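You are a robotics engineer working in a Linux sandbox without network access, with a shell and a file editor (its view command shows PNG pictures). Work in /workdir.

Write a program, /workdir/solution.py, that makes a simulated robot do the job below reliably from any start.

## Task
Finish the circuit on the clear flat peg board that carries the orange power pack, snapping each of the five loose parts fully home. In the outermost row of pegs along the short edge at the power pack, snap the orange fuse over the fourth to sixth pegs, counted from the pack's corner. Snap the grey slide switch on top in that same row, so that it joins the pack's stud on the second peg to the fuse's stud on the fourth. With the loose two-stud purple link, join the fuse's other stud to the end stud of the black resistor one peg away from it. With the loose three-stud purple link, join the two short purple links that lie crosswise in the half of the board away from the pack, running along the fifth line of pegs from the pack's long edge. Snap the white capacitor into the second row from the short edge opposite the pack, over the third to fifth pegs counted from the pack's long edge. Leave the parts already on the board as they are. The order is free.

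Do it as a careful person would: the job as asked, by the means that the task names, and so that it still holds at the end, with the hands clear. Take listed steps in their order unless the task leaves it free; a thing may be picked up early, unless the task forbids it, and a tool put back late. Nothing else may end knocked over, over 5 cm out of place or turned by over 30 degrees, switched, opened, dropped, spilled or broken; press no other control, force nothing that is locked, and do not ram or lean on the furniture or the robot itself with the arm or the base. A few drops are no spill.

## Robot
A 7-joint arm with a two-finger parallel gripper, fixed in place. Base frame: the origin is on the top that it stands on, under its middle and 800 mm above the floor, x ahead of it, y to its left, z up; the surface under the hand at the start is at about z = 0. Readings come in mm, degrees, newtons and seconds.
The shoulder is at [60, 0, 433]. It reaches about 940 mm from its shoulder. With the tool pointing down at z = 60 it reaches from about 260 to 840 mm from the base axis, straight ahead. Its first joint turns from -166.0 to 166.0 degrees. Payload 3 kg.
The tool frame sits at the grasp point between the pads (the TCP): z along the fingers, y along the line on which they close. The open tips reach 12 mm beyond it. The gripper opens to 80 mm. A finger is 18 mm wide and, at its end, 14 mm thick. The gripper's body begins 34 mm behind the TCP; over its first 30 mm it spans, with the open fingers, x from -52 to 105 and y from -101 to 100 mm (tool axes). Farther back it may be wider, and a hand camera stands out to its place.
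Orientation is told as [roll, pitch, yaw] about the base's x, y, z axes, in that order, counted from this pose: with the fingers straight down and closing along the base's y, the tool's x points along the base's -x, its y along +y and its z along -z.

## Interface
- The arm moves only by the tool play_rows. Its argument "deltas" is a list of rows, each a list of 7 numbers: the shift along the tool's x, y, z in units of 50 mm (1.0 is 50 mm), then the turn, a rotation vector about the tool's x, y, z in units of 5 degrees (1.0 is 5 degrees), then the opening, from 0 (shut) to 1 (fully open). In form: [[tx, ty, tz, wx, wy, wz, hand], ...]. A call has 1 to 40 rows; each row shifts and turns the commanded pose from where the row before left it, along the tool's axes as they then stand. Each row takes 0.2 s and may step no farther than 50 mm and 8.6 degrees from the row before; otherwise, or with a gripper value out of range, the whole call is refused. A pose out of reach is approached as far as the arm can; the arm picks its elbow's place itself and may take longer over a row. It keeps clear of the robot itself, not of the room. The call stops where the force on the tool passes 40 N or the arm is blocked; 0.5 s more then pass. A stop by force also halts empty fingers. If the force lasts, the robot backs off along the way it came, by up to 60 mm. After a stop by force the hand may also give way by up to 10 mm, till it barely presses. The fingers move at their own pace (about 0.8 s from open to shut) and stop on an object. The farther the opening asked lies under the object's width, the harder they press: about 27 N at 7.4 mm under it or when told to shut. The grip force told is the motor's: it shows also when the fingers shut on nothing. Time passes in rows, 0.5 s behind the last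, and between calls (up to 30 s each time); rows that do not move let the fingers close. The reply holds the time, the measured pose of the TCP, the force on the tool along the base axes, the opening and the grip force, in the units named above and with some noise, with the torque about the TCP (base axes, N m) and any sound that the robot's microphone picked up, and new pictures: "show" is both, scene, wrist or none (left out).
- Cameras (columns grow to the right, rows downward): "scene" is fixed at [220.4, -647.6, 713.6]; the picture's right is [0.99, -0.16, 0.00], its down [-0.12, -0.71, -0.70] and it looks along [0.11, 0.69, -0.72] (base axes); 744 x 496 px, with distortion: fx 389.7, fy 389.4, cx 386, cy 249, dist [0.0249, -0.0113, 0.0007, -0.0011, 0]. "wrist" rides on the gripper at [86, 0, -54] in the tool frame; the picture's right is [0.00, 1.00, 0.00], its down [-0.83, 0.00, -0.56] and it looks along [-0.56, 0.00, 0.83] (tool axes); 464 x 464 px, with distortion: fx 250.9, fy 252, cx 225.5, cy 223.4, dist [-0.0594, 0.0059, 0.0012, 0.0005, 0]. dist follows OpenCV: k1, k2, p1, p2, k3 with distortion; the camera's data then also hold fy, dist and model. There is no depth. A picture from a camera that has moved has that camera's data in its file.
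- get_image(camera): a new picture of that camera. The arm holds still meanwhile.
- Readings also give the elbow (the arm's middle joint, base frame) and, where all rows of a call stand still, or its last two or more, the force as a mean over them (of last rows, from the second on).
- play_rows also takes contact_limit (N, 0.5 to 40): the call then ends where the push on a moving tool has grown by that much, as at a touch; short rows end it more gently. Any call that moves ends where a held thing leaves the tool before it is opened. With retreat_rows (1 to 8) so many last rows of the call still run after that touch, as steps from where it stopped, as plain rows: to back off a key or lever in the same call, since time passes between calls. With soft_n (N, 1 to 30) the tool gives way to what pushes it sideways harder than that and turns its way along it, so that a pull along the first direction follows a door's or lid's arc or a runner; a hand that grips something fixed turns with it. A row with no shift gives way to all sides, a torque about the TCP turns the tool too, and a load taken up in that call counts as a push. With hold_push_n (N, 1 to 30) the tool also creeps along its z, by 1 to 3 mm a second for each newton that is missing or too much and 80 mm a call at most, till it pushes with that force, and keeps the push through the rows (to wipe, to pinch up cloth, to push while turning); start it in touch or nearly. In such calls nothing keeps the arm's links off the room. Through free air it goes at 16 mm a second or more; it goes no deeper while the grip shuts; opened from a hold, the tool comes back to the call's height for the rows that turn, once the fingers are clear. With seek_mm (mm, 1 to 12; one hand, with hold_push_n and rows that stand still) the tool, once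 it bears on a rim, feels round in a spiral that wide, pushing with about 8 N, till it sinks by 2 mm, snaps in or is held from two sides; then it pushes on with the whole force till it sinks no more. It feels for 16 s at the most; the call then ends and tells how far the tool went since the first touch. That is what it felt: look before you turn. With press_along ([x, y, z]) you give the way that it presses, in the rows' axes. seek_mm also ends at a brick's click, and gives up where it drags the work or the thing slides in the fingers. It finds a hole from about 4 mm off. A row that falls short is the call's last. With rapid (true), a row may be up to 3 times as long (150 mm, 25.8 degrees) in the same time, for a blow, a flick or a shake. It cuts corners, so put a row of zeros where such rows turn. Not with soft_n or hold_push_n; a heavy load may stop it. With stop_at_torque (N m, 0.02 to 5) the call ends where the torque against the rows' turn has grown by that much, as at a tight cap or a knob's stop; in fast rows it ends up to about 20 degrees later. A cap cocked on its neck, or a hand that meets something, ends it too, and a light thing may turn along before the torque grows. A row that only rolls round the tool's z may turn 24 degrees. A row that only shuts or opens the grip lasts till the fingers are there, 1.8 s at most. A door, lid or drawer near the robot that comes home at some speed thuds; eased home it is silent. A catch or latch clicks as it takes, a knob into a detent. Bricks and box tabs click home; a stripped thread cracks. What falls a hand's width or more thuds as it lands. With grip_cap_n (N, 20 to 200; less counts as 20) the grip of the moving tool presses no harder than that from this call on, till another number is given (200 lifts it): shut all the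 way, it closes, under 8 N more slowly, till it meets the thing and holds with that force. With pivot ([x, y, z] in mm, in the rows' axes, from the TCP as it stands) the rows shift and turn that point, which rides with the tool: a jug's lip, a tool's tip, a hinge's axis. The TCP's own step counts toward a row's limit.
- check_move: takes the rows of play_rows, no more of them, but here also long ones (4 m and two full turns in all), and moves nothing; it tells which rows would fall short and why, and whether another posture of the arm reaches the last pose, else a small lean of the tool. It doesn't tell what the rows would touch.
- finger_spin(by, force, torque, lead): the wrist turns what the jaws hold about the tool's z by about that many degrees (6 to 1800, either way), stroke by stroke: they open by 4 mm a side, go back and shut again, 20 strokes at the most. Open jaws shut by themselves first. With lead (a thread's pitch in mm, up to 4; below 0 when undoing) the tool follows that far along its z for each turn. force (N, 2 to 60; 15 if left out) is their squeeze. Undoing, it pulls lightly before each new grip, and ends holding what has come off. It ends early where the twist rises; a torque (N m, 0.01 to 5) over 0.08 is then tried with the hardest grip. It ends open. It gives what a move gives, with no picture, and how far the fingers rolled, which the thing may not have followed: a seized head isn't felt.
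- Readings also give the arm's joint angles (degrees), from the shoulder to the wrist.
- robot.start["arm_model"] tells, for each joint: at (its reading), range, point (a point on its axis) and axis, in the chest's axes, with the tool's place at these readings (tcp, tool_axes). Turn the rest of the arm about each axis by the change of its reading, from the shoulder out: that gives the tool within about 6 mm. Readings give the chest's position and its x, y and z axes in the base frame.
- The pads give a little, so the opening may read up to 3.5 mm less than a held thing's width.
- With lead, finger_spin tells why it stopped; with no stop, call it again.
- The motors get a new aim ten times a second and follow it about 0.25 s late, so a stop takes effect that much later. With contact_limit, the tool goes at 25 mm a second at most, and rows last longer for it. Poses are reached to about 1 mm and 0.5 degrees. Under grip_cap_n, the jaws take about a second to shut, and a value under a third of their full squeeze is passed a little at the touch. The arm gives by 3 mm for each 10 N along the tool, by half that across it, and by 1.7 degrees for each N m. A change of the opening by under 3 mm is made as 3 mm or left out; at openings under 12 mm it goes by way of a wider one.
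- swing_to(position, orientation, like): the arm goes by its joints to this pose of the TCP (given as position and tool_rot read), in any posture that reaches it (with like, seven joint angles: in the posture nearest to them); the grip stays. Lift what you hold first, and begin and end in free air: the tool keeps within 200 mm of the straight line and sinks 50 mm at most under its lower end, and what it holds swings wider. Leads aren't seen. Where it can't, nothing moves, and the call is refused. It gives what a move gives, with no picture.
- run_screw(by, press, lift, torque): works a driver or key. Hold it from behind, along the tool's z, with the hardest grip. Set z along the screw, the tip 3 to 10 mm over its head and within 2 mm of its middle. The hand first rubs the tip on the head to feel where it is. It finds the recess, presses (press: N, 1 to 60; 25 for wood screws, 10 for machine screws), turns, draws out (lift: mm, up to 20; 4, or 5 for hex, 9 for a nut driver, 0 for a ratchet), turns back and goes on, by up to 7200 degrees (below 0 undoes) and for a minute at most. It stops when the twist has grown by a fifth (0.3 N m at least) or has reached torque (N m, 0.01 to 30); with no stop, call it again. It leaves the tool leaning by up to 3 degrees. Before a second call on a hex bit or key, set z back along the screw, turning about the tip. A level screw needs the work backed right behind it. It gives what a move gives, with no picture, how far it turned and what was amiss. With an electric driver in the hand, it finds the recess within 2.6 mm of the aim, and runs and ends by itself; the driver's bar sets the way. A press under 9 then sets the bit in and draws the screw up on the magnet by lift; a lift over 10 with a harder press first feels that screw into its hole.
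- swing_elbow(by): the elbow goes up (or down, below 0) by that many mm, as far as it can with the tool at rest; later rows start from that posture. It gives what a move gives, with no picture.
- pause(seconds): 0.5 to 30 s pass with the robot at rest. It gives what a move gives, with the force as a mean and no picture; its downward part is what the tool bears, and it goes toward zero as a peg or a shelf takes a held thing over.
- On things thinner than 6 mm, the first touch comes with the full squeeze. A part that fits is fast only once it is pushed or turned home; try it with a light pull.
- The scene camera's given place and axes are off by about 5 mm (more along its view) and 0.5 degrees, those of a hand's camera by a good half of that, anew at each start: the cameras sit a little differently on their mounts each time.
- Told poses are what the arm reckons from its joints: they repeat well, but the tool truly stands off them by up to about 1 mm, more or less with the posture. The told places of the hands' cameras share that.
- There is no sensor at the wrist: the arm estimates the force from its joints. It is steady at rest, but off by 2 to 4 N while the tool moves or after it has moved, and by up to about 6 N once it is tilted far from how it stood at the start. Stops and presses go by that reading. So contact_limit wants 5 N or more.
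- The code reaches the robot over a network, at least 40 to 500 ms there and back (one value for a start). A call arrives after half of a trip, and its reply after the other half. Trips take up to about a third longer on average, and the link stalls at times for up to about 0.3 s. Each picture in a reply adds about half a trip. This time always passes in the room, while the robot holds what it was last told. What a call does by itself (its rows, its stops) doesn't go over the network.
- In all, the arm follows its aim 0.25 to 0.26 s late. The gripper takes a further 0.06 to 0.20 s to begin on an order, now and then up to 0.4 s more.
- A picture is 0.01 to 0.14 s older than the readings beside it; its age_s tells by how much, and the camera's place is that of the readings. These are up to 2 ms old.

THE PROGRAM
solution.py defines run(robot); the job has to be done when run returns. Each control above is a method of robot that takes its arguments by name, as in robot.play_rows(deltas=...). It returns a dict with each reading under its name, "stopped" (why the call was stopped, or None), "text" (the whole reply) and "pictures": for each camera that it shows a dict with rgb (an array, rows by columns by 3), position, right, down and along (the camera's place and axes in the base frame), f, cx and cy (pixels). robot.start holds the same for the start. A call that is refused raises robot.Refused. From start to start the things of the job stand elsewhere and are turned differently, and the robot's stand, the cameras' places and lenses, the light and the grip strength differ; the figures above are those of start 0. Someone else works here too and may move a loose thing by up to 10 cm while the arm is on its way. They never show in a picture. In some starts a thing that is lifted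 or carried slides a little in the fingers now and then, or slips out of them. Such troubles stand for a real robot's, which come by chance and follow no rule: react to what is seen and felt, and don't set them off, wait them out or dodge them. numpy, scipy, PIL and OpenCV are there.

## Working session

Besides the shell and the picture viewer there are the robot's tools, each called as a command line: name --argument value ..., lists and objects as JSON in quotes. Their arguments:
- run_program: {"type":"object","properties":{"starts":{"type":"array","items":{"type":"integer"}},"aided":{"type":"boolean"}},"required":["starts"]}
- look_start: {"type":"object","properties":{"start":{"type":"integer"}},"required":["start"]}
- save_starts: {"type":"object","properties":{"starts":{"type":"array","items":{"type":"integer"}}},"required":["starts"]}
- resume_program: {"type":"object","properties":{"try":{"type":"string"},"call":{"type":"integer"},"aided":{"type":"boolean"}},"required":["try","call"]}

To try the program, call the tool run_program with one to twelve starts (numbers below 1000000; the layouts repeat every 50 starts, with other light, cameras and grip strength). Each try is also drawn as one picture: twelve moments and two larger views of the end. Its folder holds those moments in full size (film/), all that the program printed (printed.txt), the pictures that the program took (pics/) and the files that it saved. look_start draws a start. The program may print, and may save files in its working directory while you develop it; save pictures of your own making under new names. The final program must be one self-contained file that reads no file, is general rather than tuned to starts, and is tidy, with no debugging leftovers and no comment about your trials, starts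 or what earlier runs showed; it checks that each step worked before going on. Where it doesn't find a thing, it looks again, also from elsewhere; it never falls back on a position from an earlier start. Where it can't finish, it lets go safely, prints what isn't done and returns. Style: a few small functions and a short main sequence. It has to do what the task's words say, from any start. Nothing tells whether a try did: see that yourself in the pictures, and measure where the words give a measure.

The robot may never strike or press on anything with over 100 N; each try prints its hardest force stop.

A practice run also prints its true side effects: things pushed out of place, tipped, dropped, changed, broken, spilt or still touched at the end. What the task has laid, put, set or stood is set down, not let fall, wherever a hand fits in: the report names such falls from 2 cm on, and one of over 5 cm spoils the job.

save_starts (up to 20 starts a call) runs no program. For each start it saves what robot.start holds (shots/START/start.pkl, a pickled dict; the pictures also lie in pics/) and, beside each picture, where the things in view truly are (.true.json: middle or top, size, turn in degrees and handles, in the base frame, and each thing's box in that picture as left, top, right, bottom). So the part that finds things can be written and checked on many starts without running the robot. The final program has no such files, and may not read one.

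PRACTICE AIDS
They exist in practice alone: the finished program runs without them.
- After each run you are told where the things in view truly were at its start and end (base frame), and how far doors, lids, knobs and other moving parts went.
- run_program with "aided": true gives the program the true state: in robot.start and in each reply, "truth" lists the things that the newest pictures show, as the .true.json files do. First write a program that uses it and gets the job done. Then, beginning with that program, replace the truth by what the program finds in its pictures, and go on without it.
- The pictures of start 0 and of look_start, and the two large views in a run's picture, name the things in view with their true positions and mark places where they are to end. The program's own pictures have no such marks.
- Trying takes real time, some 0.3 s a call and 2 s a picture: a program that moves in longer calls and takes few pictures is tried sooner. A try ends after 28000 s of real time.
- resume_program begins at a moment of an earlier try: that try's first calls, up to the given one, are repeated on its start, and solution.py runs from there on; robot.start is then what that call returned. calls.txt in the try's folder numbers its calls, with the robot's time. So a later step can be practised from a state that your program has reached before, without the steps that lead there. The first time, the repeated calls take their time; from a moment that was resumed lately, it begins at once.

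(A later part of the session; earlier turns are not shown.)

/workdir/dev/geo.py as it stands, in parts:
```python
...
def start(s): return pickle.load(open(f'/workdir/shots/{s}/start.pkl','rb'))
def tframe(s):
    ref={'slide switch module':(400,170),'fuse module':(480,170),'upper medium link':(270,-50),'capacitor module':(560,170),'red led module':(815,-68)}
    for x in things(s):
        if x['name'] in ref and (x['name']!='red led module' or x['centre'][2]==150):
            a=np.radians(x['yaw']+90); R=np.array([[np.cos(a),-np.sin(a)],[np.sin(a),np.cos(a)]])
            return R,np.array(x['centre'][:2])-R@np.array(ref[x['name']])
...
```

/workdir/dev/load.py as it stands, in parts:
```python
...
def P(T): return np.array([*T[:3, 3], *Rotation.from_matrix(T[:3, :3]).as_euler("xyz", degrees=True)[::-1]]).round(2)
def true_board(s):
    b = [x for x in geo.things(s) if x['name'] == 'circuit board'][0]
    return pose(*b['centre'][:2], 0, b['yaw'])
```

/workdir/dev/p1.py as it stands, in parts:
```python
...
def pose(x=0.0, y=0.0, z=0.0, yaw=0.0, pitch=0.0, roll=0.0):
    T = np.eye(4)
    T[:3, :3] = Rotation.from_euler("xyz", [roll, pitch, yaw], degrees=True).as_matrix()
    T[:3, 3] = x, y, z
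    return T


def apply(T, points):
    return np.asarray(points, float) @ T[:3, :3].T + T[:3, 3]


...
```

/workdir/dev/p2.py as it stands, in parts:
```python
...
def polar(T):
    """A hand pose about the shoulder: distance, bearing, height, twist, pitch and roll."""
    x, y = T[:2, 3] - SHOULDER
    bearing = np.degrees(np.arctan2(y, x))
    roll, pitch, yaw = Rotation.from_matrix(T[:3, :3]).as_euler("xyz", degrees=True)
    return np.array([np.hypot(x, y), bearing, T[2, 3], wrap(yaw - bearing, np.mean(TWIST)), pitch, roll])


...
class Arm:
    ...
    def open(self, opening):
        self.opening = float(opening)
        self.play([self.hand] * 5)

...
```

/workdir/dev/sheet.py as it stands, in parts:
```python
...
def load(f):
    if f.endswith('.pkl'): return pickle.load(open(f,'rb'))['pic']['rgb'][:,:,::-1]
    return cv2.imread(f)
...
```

run_program --starts '[20,21,22,23,24]' --aided false

```text
start 20: the program ran to its end; ended at 547 s after 298 calls; force stops 0; side effects: none; picture: runs/067_start20/film.png
truly, at the start (base frame, mm): circuit board middle [791.0, 24.0, 4.0], turned 63.0 degrees; upper medium link middle [544.0, 50.0, 5.0], turned -45.0 degrees; short link middle [460.0, 135.0, 5.0], turned -45.0 degrees; jack plug middle [823.0, -83.0, 35.0], turned 63.0 degrees; tapped resistor middle [766.0, 5.0, 10.0], turned 63.0 degrees; lead middle [845.0, -111.0, 43.0]
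truly, at the end (base frame, mm): circuit board middle [787.0, 12.0, 4.0], turned 63.0 degrees; upper medium link middle [763.0, 56.0, 17.0], turned -118.0 degrees; short link middle [781.0, 31.0, 10.0], turned 63.0 degrees; capacitor module middle [700.0, 57.0, 10.0], turned -117.0 degrees; short link middle [744.0, 82.0, 10.0], turned 63.0 degrees; tapped resistor middle [762.0, -6.0, 10.0], turned 63.0 degrees; short link middle [799.0, -25.0, 17.0], turned 63.0 degrees; tapped resistor middle [800.0, 69.0, 10.0], turned 63.0 degrees; short link middle [838.0, 49.0, 17.0], turned 63.0 degrees; lower medium link middle [812.0, -32.0, 10.0], turned 63.0 degrees; jack plug middle [819.0, -94.0, 35.0], turned 63.0 degrees; short link middle [875.0, -1.0, 17.0], turned 63.0 degrees; tapped resistor middle [862.0, 5.0, 10.0], turned 63.0 degrees; short link middle [830.0, -57.0, 10.0], turned 63.0 degrees; resistor module middle [875.0, 30.0, 10.0], turned 63.0 degrees; lead middle [841.0, -122.0, 43.0]
truly, parts that move: dimmer knob turns from 0 (shut) to 270 (open) degrees: 0 at the start, 0 to 0 on the way, 0 at the end; fan turns from 0 (shut) to 360 (open) degrees: -0 at the start, -0 to -0 on the way, -0 at the end; main switch slides from 0 (shut) to 6 (open) mm: 0 at the start, 0 to 0 on the way, 0 at the end
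Setback: stopped in row 13: the held thing left the tool; the commanded pose is now the measured one
Fitted: the fuse.
Fitted: the switch.
Fitted: the capacitor.
Fitted: the two-stud link.
Fitted: the three-stud link.

start 21: the program ran to its end; ended at 404 s after 286 calls; force stops 0; side effects: none; picture: runs/067_start21/film.png
truly, at the start (base frame, mm): circuit board middle [469.0, -36.0, 4.0], turned 15.0 degrees; main switch middle [400.0, 323.0, 12.0], slid to 0.0 (shut 0.0, open 6.0); slide switch module middle [400.0, 320.0, 5.0], turned -90.0 degrees; fuse module middle [480.0, 320.0, 5.0], turned -90.0 degrees; short link middle [270.0, 220.0, 5.0], turned -90.0 degrees; capacitor module middle [560.0, 320.0, 6.0], turned -90.0 degrees; upper medium link middle [270.0, 100.0, 5.0], turned -90.0 degrees; short link middle [491.0, 42.0, 10.0], turned 15.0 degrees; short link middle [479.0, -19.0, 10.0], turned 15.0 degrees; tapped resistor middle [438.0, -30.0, 10.0], turned 15.0 degrees; tapped resistor middle [519.0, -8.0, 10.0], turned 15.0 degrees; short link middle [449.0, -70.0, 17.0], turned 15.0 degrees; short link middle [530.0, -48.0, 17.0], turned 15.0 degrees
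truly, at the end (base frame, mm): circuit board middle [470.0, -36.0, 4.0], turned 15.0 degrees; upper medium link middle [486.0, 12.0, 17.0], turned -165.0 degrees; short link middle [492.0, 43.0, 10.0], turned 15.0 degrees; short link middle [480.0, -19.0, 10.0], turned 15.0 degrees; tapped resistor middle [521.0, -8.0, 10.0], turned 15.0 degrees; short link middle [532.0, -48.0, 17.0], turned 15.0 degrees; capacitor module middle [444.0, 59.0, 10.0], turned 15.0 degrees; tapped resistor middle [440.0, -30.0, 10.0], turned 15.0 degrees; short link middle [451.0, -70.0, 17.0], turned 15.0 degrees; lower medium link middle [455.0, -84.0, 10.0], turned 15.0 degrees; tapped resistor middle [516.0, -96.0, 10.0], turned 15.0 degrees; resistor module middle [543.0, -89.0, 10.0], turned 15.0 degrees; short link middle [520.0, -109.0, 17.0], turned 15.0 degrees; short link middle [448.0, -115.0, 10.0], turned 15.0 degrees; jack plug middle [413.0, -131.0, 35.0], turned 15.0 degrees; short link middle [554.0, -129.0, 17.0], turned -165.0 degrees
truly, parts that move: main switch slides from 0 (shut) to 6 (open) mm: 0 at the start, 0 to 0 on the way, 0 at the end
Fitted: the fuse.
Fitted: the switch.
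Fitted: the capacitor.
Fitted: the two-stud link.
Fitted: the three-stud link.

start 22: the program ran to its end; ended at 595 s after 340 calls; force stops 1, the hardest at 40 N; side effects: none; picture: runs/067_start22/film.png
truly, at the start (base frame, mm): circuit board middle [555.0, 654.0, 4.0], turned 61.0 degrees; upper medium link middle [350.0, 520.0, 5.0], turned 0.0 degrees; short link middle [230.0, 520.0, 5.0], turned 0.0 degrees; lead middle [604.0, 518.0, 43.0]; jack plug middle [584.0, 546.0, 35.0], turned 61.0 degrees; six-stud link middle [308.0, 43.0, 10.0], turned 0.0 degrees; power pack middle [608.0, 546.0, 16.0], turned 61.0 degrees; fan motor middle [378.0, 15.0, 29.0], turned 0.0 degrees; practice board middle [280.0, 15.0, 4.0], turned 0.0 degrees; tapped resistor middle [529.0, 636.0, 10.0], turned 61.0 degrees; short link middle [566.0, 616.0, 17.0], turned 61.0 degrees; short link middle [596.0, 583.0, 10.0], turned 61.0 degrees; lower medium link middle [578.0, 609.0, 10.0], turned 61.0 degrees; main switch middle [127.0, 650.0, 12.0], slid to 0.0 (shut 0.0, open 6.0); slide switch module middle [130.0, 650.0, 5.0], turned 0.0 degrees; short link middle [550.0, 673.0, 10.0], turned 61.0 degrees
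truly, at the end (base frame, mm): circuit board middle [558.0, 654.0, 4.0], turned 57.0 degrees; jack plug middle [578.0, 545.0, 35.0], turned 57.0 degrees; tapped resistor middle [531.0, 639.0, 10.0], turned 57.0 degrees; short link middle [566.0, 616.0, 17.0], turned 57.0 degrees; upper medium link middle [538.0, 701.0, 17.0], turned -124.0 degrees; lead middle [596.0, 515.0, 43.0]; short link middle [554.0, 674.0, 10.0], turned 57.0 degrees; lower medium link middle [578.0, 608.0, 10.0], turned 57.0 degrees; short link middle [523.0, 728.0, 10.0], turned 57.0 degrees; short link middle [593.0, 581.0, 10.0], turned 57.0 degrees; power pack middle [602.0, 542.0, 16.0], turned 57.0 degrees; tapped resistor middle [577.0, 709.0, 10.0], turned 57.0 degrees; short link middle [612.0, 686.0, 17.0], turned 57.0 degrees; main switch middle [646.0, 559.0, 25.0], slid to 0.0 (shut 0.0, open 6.0); short link middle [643.0, 631.0, 17.0], turned 57.0 degrees; tapped resistor middle [632.0, 639.0, 10.0], turned 57.0 degrees
truly, parts that move: main switch slides from 0 (shut) to 6 (open) mm: 0 at the start, 0 to 0 on the way, 0 at the end
Setback: the hand has no room at the capacitor
Setback: the hand has no room at the capacitor
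Setback: the hand has no room at the capacitor
Setback: the hand has no room at the capacitor
Setback: the hand has no room at the capacitor
Setback: the hand has no room at the capacitor
Setback: the hand has no room at the capacitor
Setback: the hand has no room at the capacitor
Setback: the board isn't back in its place
Fitted: the fuse.
Fitted: the switch.
Not done: the capacitor isn't snapped home.
Fitted: the two-stud link.
Fitted: the three-stud link.

start 23: the program ran to its end; ended at 388 s after 264 calls; force stops 0; side effects: none; picture: runs/067_start23/film.png
truly, at the start (base frame, mm): circuit board middle [494.0, -189.0, 4.0], turned -92.0 degrees; main switch middle [400.0, 223.0, 12.0], slid to 0.0 (shut 0.0, open 6.0); slide switch module middle [400.0, 220.0, 5.0], turned -90.0 degrees; fuse module middle [480.0, 220.0, 5.0], turned -90.0 degrees; capacitor module middle [560.0, 220.0, 6.0], turned -90.0 degrees; short link middle [270.0, 120.0, 5.0], turned -90.0 degrees; upper medium link middle [270.0, 0.0, 5.0], turned -90.0 degrees
truly, at the end (base frame, mm): circuit board middle [494.0, -189.0, 4.0], turned -92.0 degrees; upper medium link middle [535.0, -218.0, 17.0], turned -92.0 degrees; short link middle [563.0, -233.0, 10.0], turned -92.0 degrees; short link middle [508.0, -203.0, 10.0], turned -92.0 degrees; tapped resistor middle [506.0, -245.0, 10.0], turned -92.0 degrees; short link middle [464.0, -244.0, 17.0], turned -92.0 degrees; capacitor module middle [592.0, -192.0, 10.0], turned -91.0 degrees; tapped resistor middle [509.0, -161.0, 10.0], turned -92.0 degrees; short link middle [467.0, -160.0, 17.0], turned -92.0 degrees; lower medium link middle [453.0, -160.0, 10.0], turned -92.0 degrees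; tapped resistor middle [423.0, -215.0, 10.0], turned -92.0 degrees; resistor module middle [422.0, -243.0, 10.0], turned -92.0 degrees; short link middle [409.0, -214.0, 17.0], turned -92.0 degrees; short link middle [426.0, -145.0, 10.0], turned -92.0 degrees; jack plug middle [420.0, -106.0, 35.0], turned -92.0 degrees; short link middle [380.0, -241.0, 17.0], turned -92.0 degrees
truly, parts that move: main switch slides from 0 (shut) to 6 (open) mm: 0 at the start, 0 to 0 on the way, 0 at the end
Fitted: the fuse.
Fitted: the switch.
Fitted: the capacitor.
Fitted: the two-stud link.
Fitted: the three-stud link.

start 24: the program ran to its end; ended at 470 s after 283 calls; force stops 0; side effects: none; picture: runs/067_start24/film.png
truly, at the start (base frame, mm): circuit board middle [576.0, -197.0, 4.0], turned 129.0 degrees; main switch middle [400.0, 223.0, 12.0], slid to 0.0 (shut 0.0, open 6.0); slide switch module middle [400.0, 220.0, 5.0], turned -90.0 degrees; fuse module middle [480.0, 220.0, 5.0], turned -90.0 degrees; short link middle [270.0, 120.0, 5.0], turned -90.0 degrees; capacitor module middle [560.0, 220.0, 6.0], turned -90.0 degrees
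truly, at the end (base frame, mm): circuit board middle [577.0, -196.0, 4.0], turned 129.0 degrees; upper medium link middle [527.0, -201.0, 17.0], turned -51.0 degrees; short link middle [496.0, -207.0, 10.0], turned 129.0 degrees; short link middle [558.0, -194.0, 10.0], turned 129.0 degrees; tapped resistor middle [531.0, -161.0, 10.0], turned 129.0 degrees; short link middle [564.0, -135.0, 17.0], turned 129.0 degrees; capacitor module middle [501.0, -258.0, 10.0], turned 129.0 degrees; tapped resistor middle [584.0, -227.0, 10.0], turned 129.0 degrees; short link middle [617.0, -200.0, 17.0], turned 129.0 degrees; lower medium link middle [628.0, -192.0, 10.0], turned 129.0 degrees; tapped resistor middle [614.0, -130.0, 10.0], turned 129.0 degrees; resistor module middle [597.0, -109.0, 10.0], turned 129.0 degrees; short link middle [625.0, -122.0, 17.0], turned 129.0 degrees; short link middle [658.0, -185.0, 10.0], turned 129.0 degrees; jack plug middle [688.0, -211.0, 35.0], turned 129.0 degrees; short link middle [629.0, -82.0, 17.0], turned -51.0 degrees
truly, parts that move: main switch slides from 0 (shut) to 6 (open) mm: 0 at the start, 0 to 0 on the way, 0 at the end
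Fitted: the fuse.
Fitted: the switch.
Fitted: the capacitor.
Fitted: the two-stud link.
Fitted: the three-stud link.
```

View /workdir/runs/067_start22/film.png

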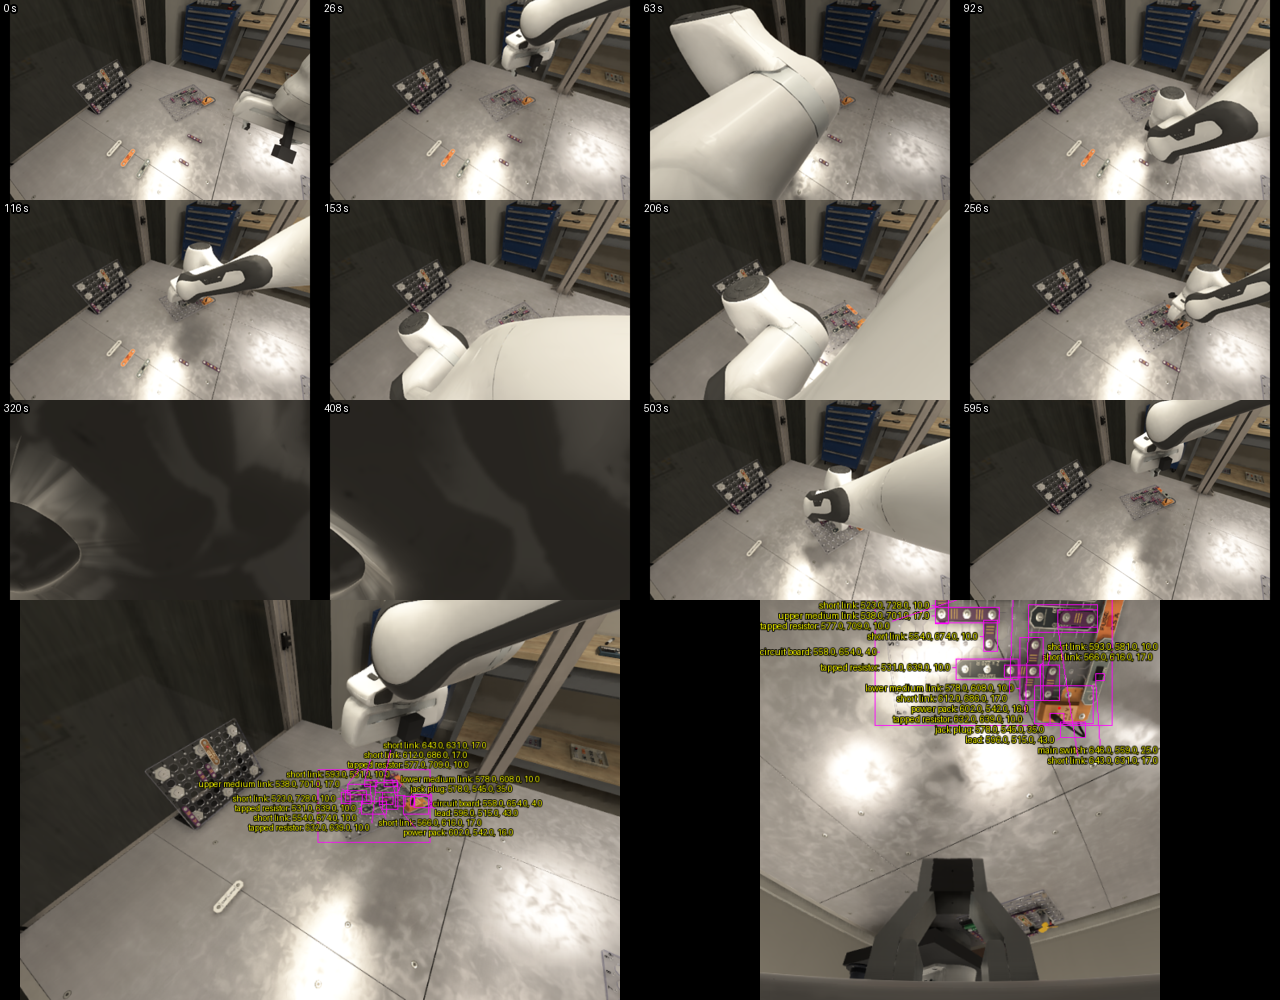

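```bash
cd /workdir; ls runs/067_start22/pics | head -40; cat tmp/t4.py; cat dev/load.py
```

```text
000_scene.json
000_scene.png
000_wrist.json
000_wrist.png
002_scene.json
002_scene.png
005_wrist.json
005_wrist.png
007_wrist.json
007_wrist.png
010_wrist.json
010_wrist.png
012_wrist.json
012_wrist.png
015_wrist.json
015_wrist.png
017_wrist.json
017_wrist.png
020_wrist.json
020_wrist.png
022_wrist.json
022_wrist.png
025_wrist.json
025_wrist.png
028_wrist.json
028_wrist.png
031_wrist.json
031_wrist.png
033_wrist.json
033_wrist.png
036_wrist.json
036_wrist.png
038_wrist.json
038_wrist.png
042_wrist.json
042_wrist.png
047_wrist.json
047_wrist.png
049_wrist.json
049_wrist.png
exec(open('/workdir/dev/load.py').read())
import time
REF={'three-stud link':(270,-50,0),'two-stud link':(270,70,0),'switch':(400,170,90),'fuse':(480,170,90),'capacitor':(560,170,90)}
g=np.mgrid[-300:1100:10,-700:500:10].reshape(2,-1).T.astype(float)
class Fake(Bench):
    def __init__(s, W, board):   # W: table frame in base frame
        s.W=W; s.arm=type('A',(),{'snaps':0,'clicks':0})(); s.load=None; s.board=board; s.slid=np.zeros(2); s.fitted=list(FITTED); s.tried={}; s.missed=[]; s.notes=[]; s.tipped=False; s.touched={}
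        s.loose={n:W@pose(x,y,0,a) for n,(x,y,a) in REF.items()}
        s.bearings=[polar(T)[1] for T in (board,*s.loose.values())]
        x,y=g.T; m=((x>=770)&(y>-210)&(y<150))|(x>870)|(y<-555)
        D=apply(W,np.c_[g[m],0*x[m]])[:,:2]
        ped=np.mgrid[-150:135:10,-130:131:10].reshape(2,-1).T
        s.dark=cKDTree(np.vstack([D,ped]))
    def locate(s,n): return s.loose[n]
    def slide_board(s,shift):
        h=s.handle(shift); assert h is not None, 'no handle'
        s.notes.append(f'B{int(norm(shift))}/l{polar(h)[4]:.0f}/o{norm(h[:2,3]-s.board[:2,3]):.0f}'); s.board=pose(*shift)@s.board; s.slid=s.slid+shift
    def pick(s,n,T,grip):
        tr=s.trouble(n,T,grip); s.arm.hand=T@gripping(grip); s.load=n; s.held=inv(gripping(grip._replace(skew=0,cant=0))); s.last=(grip,tr)
    def carry(s,goal):
        h=goal@inv(s.held); d=min(s.dark.query(apply(T,PALM)[:,:2])[0].min() for T in route(s.arm.hand,h,10)[3:] or [h])
        if d<4 and polar(h)[0]>450 and polar(s.arm.hand)[0]>300: s.notes.append('DARK-'+s.load[:3])
    def lay_aside(s,boards=()):
        T=s.free_place(boards); s.carry(T); g,tr=s.last
        s.notes.append(f'{"push" if len(boards) else "aside"}-{s.load[:3]}{int(norm((T-s.loose[s.load])[:2,3]))}({g.at:.0f},{g.skew},{g.lean},c{g.cant}{f",T{tr:.0f}" if tr else ""})'); s.loose[s.load]=T
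        x,y=apply(inv(s.W),T[:3,3])[:2]
        if x<230 or y<-400 or y>260: s.notes.append(f'AT({x:.0f},{y:.0f})')
    def place(s,seat): s.carry(s.board@seated(seat)); s.loose[seat.name]=s.board@seated(seat)
    def square(s,seat): pass
    def snap(s,seat,side):
        if side==0: s.notes.append(seat.name[:3]+'@0')
def sim(W,B):
    f=Fake(W,B); t=time.time()
    try:
        while seat:=f.next_seat(): f.fit(seat)
        f.return_board()
    except (Setback,AssertionError) as e: f.notes.append('FAIL '+str(e))
    return ' '.join(f.notes)+f' ({time.time()-t:.0f}s)'
stands=[]
for s in range(20):
    R,t=geo.tframe(s); W=pose(*t,0,np.degrees(np.arctan2(R[1,0],R[0,0]))); stands.append(W)
if len(sys.argv)<2:
    for s in range(20): print(s,sim(stands[s],true_board(s)),flush=True)
else:
    rng=np.random.default_rng(int(sys.argv[1])); n=0
    while n<int(sys.argv[2]):
        k=rng.integers(20); W=stands[k]; b=(rng.uniform(340,630),rng.uniform(-295,0),0,rng.uniform(-180,180)); B=W@pose(*b)
        f=Fake(W,B)
        if polar(B)[0]>830 or polar(B)[0]<280 or min(off_board(B,spine(a,T)).min() for a,T in f.loose.items())<20 or f.dark.query(apply(B,grid(*BOARD,.08).reshape(-1,3))[:,:2])[0].min()<10: continue
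        n+=1; r=sim(W,B)
        if 'FAIL' in r or 'DARK' in r or 'AT(' in r or r.count('B')>2: print(k,np.round(b),r,flush=True)
import sys, os
sys.path.insert(0, '/workdir/dev')
exec("".join(open(f'/workdir/dev/p{i}.py').read() for i in (1, 2, 3)))
import geo, pickle
np.set_printoptions(suppress=True, linewidth=170, precision=2)
def P(T): return np.array([*T[:3, 3], *Rotation.from_matrix(T[:3, :3]).as_euler("xyz", degrees=True)[::-1]]).round(2)
def true_board(s):
    b = [x for x in geo.things(s) if x['name'] == 'circuit board'][0]
    return pose(*b['centre'][:2], 0, b['yaw'])
```

```bash
cd /workdir; cat dev/geo.py | head -40; python3 - <<'E'
exec(open('/workdir/dev/load.py').read())
REF={'three':(270,-50,0),'two':(270,70,0),'switch':(400,170,90),'fuse':(480,170,90),'cap':(560,170,90)}
for s in range(20):
    R,t=geo.tframe(s); W=pose(*t,0,np.degrees(np.arctan2(R[1,0],R[0,0])))
    sh=apply(inv(W),[60,0,0])[:2]
    print(s,'base in table',P(inv(W))[[0,1,3]].round(),'sh',sh.round(),[int(norm(np.array(v[:2])-sh)) for v in REF.values()],'board',P(inv(W)@true_board(s))[[0,1,3]].round(),int(polar(true_board(s))[0]))
E
```

```text
import numpy as np,cv2,pickle,json
def project(pic,P):
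    P=np.asarray(P,float); d=P-pic['position']
    z=d@pic['along']; zz=np.where(z>1,z,np.nan)
    x=d@pic['right']/zz; y=d@pic['down']/zz
    k1,k2,p1,p2,k3=pic['dist']; r2=x*x+y*y
    g=1+k1*r2+k2*r2**2+k3*r2**3
    u=x*g+2*p1*x*y+p2*(r2+2*x*x); v=y*g+p1*(r2+2*y*y)+2*p2*x*y
    out=np.stack([u*pic['f']+pic['cx'],v*pic['fy']+pic['cy']],-1)
    out[~(r2<3)]=-1e4
    return out
def ray(pic,uv):
    K=np.array([[pic['f'],0,pic['cx']],[0,pic['fy'],pic['cy']],[0,0,1]])
    n=cv2.undistortPoints(np.array(uv,float).reshape(-1,1,2),K,np.array(pic['dist'])).reshape(-1,2)
    return n[:,:1]*pic['right']+n[:,1:]*pic['down']+pic['along']
def hit(pic,uv,z):
    r=ray(pic,uv); return pic['position']+r*((z-pic['position'][2])/r[:,2:])
def things(s):
    seen={}
    for c in ['scene','wrist']:
        for x in json.load(open(f'/workdir/shots/{s}/pics/000_{c}.true.json'))['things']:
            if 'centre' in x: seen[(x['name'],tuple(x['centre']))]=x
    return list(seen.values())
def start(s): return pickle.load(open(f'/workdir/shots/{s}/start.pkl','rb'))
def tframe(s):
    ref={'slide switch module':(400,170),'fuse module':(480,170),'upper medium link':(270,-50),'capacitor module':(560,170),'red led module':(815,-68)}
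    for x in things(s):
        if x['name'] in ref and (x['name']!='red led module' or x['centre'][2]==150):
            a=np.radians(x['yaw']+90); R=np.array([[np.cos(a),-np.sin(a)],[np.sin(a),np.cos(a)]])
            return R,np.array(x['centre'][:2])-R@np.array(ref[x['name']])
def rect(pic,c,yaw,z,w,h,ppm,interp=cv2.INTER_CUBIC):
    xs,ys=np.meshgrid((np.arange(int(w*ppm))+.5)/ppm-w/2,h/2-(np.arange(int(h*ppm))+.5)/ppm)
    a=np.radians(yaw); W=np.dstack([c[0]+xs*np.cos(a)-ys*np.sin(a),c[1]+xs*np.sin(a)+ys*np.cos(a),0*xs+z])
    uv=project(pic,W).astype(np.float32)
    return cv2.remap(pic['rgb'][:,:,::-1],uv[...,0],uv[...,1],interp)
def lp(f): return pickle.load(open(f,'rb'))
0 base in table [0. 0. 0.] sh [60.  0.] [215, 221, 380, 453, 528] board [ 457. -135. -166.] 419
1 base in table [ -0. 350. -90.] sh [ -0. 290.] [434, 348, 417, 494, 572] board [ 516. -108.   85.] 651
2 base in table [   0. -100.    0.] sh [  60. -100.] [215, 270, 434, 499, 568] board [ 608. -116. -109.] 548
3 base in table [-251.  300.  -45.] sh [-208.  258.] [568, 513, 614, 693, 773] board [ 479.  -44. -173.] 750
4 base in table [-50. 300. -90.] sh [-50. 240.] [431, 362, 455, 534, 614] board [ 606. -244.   99.] 815
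5 base in table [-150.  300.  -90.] sh [-150.  240.] [510, 453, 554, 633, 713] board [ 451. -237.   23.] 767
6 base in table [-200.  350.  -90.] sh [-200.  290.] [580, 518, 611, 690, 769] board [ 367. -235.   84.] 772
7 base in table [   0. -150.    0.] sh [  60. -150.] [232, 304, 466, 528, 593] board [ 352. -227.   65.] 301
8 base in table [-100.  350.  -90.] sh [-100.  290.] [502, 430, 514, 592, 670] board [ 457. -242.   99.] 770
9 base in table [0. 0. 0.] sh [60.  0.] [215, 221, 380, 453, 528] board [ 474. -287.  -51.] 503
10 base in table [  0. -50.  45.] sh [43. -7.] [231, 239, 398, 471, 546] board [ 541. -258. -167.] 557
11 base in table [-150.  300.  -90.] sh [-150.  240.] [510, 453, 554, 633, 713] board [ 448. -262. -180.] 780
12 base in table [  0. -50.   0.] sh [ 60. -50.] [210, 241, 404, 474, 546] board [583.  -9.  91.] 524
13 base in table [-50. 300. -90.] sh [-50. 240.] [431, 362, 455, 534, 614] board [ 510. -179.  -57.] 699
14 base in table [-251.  300.  -45.] sh [-208.  258.] [568, 513, 614, 693, 773] board [ 408. -239. -148.] 791
15 base in table [  0. -50.  45.] sh [43. -7.] [231, 239, 398, 471, 546] board [ 517. -243.  155.] 529
16 base in table [   0. -250.    0.] sh [  60. -250.] [290, 382, 540, 593, 652] board [ 619.  -47. -164.] 594
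17 base in table [  0. -50.   0.] sh [ 60. -50.] [210, 241, 404, 474, 546] board [ 502. -105.  -99.] 445
18 base in table [-200.  350.  -45.] sh [-158.  307.] [557, 489, 574, 652, 730] board [ 464. -114.  173.] 751
19 base in table [  0. -50.   0.] sh [ 60. -50.] [210, 241, 404, 474, 546] board [ 522. -138.   -8.] 470
```

save_starts --starts '[20,21,22,23,24]'

```text
shots/20: start.pkl, pics/000_scene.true.json, pics/000_wrist.true.json
shots/21: start.pkl, pics/000_scene.true.json, pics/000_wrist.true.json
shots/22: start.pkl, pics/000_scene.true.json, pics/000_wrist.true.json
shots/23: start.pkl, pics/000_scene.true.json, pics/000_wrist.true.json
shots/24: start.pkl, pics/000_scene.true.json, pics/000_wrist.true.json
```

```bash
cd /workdir; python3 - <<'E'
exec(open('/workdir/dev/load.py').read())
REF={'three':(270,-50,0),'two':(270,70,0),'switch':(400,170,90),'fuse':(480,170,90),'cap':(560,170,90)}
for s in range(20,25):
    R,t=geo.tframe(s); W=pose(*t,0,np.degrees(np.arctan2(R[1,0],R[0,0])))
    sh=apply(inv(W),[60,0,0])[:2]
    print(s,'base in table',P(inv(W))[[0,1,3]].round(),'sh',sh.round(),[int(norm(np.array(v[:2])-sh)) for v in REF.values()],'board',P(inv(W)@true_board(s))[[0,1,3]].round(),int(polar(true_board(s))[0]))
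print(geo.start(22)['arm_model'])
E
grep -c . runs/067_start22/calls.txt; python3 - <<'E'
import json,glob
for f in sorted(glob.glob('/workdir/runs/067_start22/pics/*wrist.json')):
    d=json.load(open(f)); print(f.split('/')[-1][:3],[round(x) for x in d['position']],end=' | ')
E
```

```text
20 base in table [-150.  299.  -45.] sh [-108.  257.] [486, 421, 514, 593, 673] board [ 426. -243.   18.] 731
21 base in table [   0. -150.    0.] sh [  60. -150.] [232, 304, 466, 528, 593] board [ 469. -186.   15.] 410
22 base in table [-250.  300.  -90.] sh [-250.  240.] [595, 547, 653, 733, 813] board [ 404. -255.  -29.] 820
23 base in table [  0. -50.   0.] sh [ 60. -50.] [210, 241, 404, 474, 546] board [ 494. -239.  -92.] 473
24 base in table [  0. -50.   0.] sh [ 60. -50.] [210, 241, 404, 474, 546] board [ 576. -247.  129.] 552
{'at': [50.25, 3.84, 1.3, 147.97, -0.11, 28.16, 51.75], 'range': [[-164.0, 164.0], [-99.0, 99.0], [-164.0, 164.0], [6.0, 174.0], [-164.0, 164.0], [-33.0, 179.0], [-209.0, 119.0]], 'point': [[60.0, 0.0, 0.0], [60.0, 0.0, 0.0], [73.5, 16.3, 315.3], [124.7, 80.8, 309.8], [282.4, 280.0, 10.3], [282.4, 280.0, 10.3], [336.9, 349.1, -96.7]], 'axis': [[0.0, 0.0, 1.0], [-0.7688, 0.6395, 0.0], [0.0429, 0.0515, 0.9978], [-0.7831, 0.6219, 0.0015], [0.2926, 0.3707, -0.8814], [-0.7842, 0.6205, 0.0006], [-0.0002, 0.0007, -1.0]], 'slides': [False, False, False, False, False, False, False], 'tcp': [336.9, 349.2, -196.7], 'tool_axes': [[-1.0, 0.0018, 0.0002], [0.0018, 1.0, 0.0007], [-0.0002, 0.0007, -1.0]]}
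340
000 [251, 349, 290] | 005 [437, 632, 324] | 007 [431, 635, 324] | 010 [448, 514, 324] | 012 [568, 531, 324] | 015 [551, 652, 324] | 017 [557, 648, 194] | 020 [596, 504, 194] | 022 [444, 517, 194] | 025 [395, 654, 194] | 028 [43, 658, 294] | 031 [120, 563, 294] | 033 [215, 639, 294] | 036 [139, 734, 294] | 038 [255, 602, 294] | 042 [425, 478, 204] | 047 [350, 434, 113] | 049 [351, 435, 81] | 069 [527, 694, 137] | 081 [402, 587, 324] | 084 [215, 719, 204] | 088 [192, 729, 115] | 090 [192, 731, 82] | 098 [588, 558, 100] | 101 [587, 555, 80] | 109 [588, 555, 100] | 110 [588, 555, 100] | 131 [215, 640, 204] | 136 [215, 650, 113] | 138 [216, 650, 82] | 147 [573, 527, 98] | 153 [572, 526, 87] | 158 [573, 528, 106] | 159 [573, 528, 106] | 180 [569, 520, 102] | 199 [569, 520, 102] | 217 [208, 721, 204] | 221 [130, 813, 295] | 223 [208, 720, 294] | 225 [115, 641, 294] | 227 [37, 735, 294] | 231 [208, 720, 204] | 234 [130, 813, 294] | 236 [209, 720, 294] | 238 [116, 641, 294] | 240 [37, 735, 294] | 244 [208, 720, 204] | 247 [130, 813, 294] | 249 [208, 720, 294] | 251 [115, 641, 294] | 254 [36, 735, 294] | 257 [208, 720, 205] | 260 [130, 813, 294] | 262 [208, 721, 294] | 265 [116, 641, 294] | 267 [36, 735, 295] | 271 [310, 493, 205] | 276 [230, 438, 114] | 278 [231, 438, 81] | 284 [487, 574, 98] | 286 [489, 572, 88] | 294 [488, 572, 106] | 295 [488, 572, 106] | 313 [348, 382, 204] | 317 [272, 334, 114] | 319 [272, 333, 80] | 326 [338, 624, 97] | 329 [337, 625, 86] | 334 [338, 625, 105] | 335 [338, 625, 105] | 354 [408, 578, 137] | 364 [469, 648, 324] | 369 [467, 643, 138] | 380 [509, 681, 324] | 
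```

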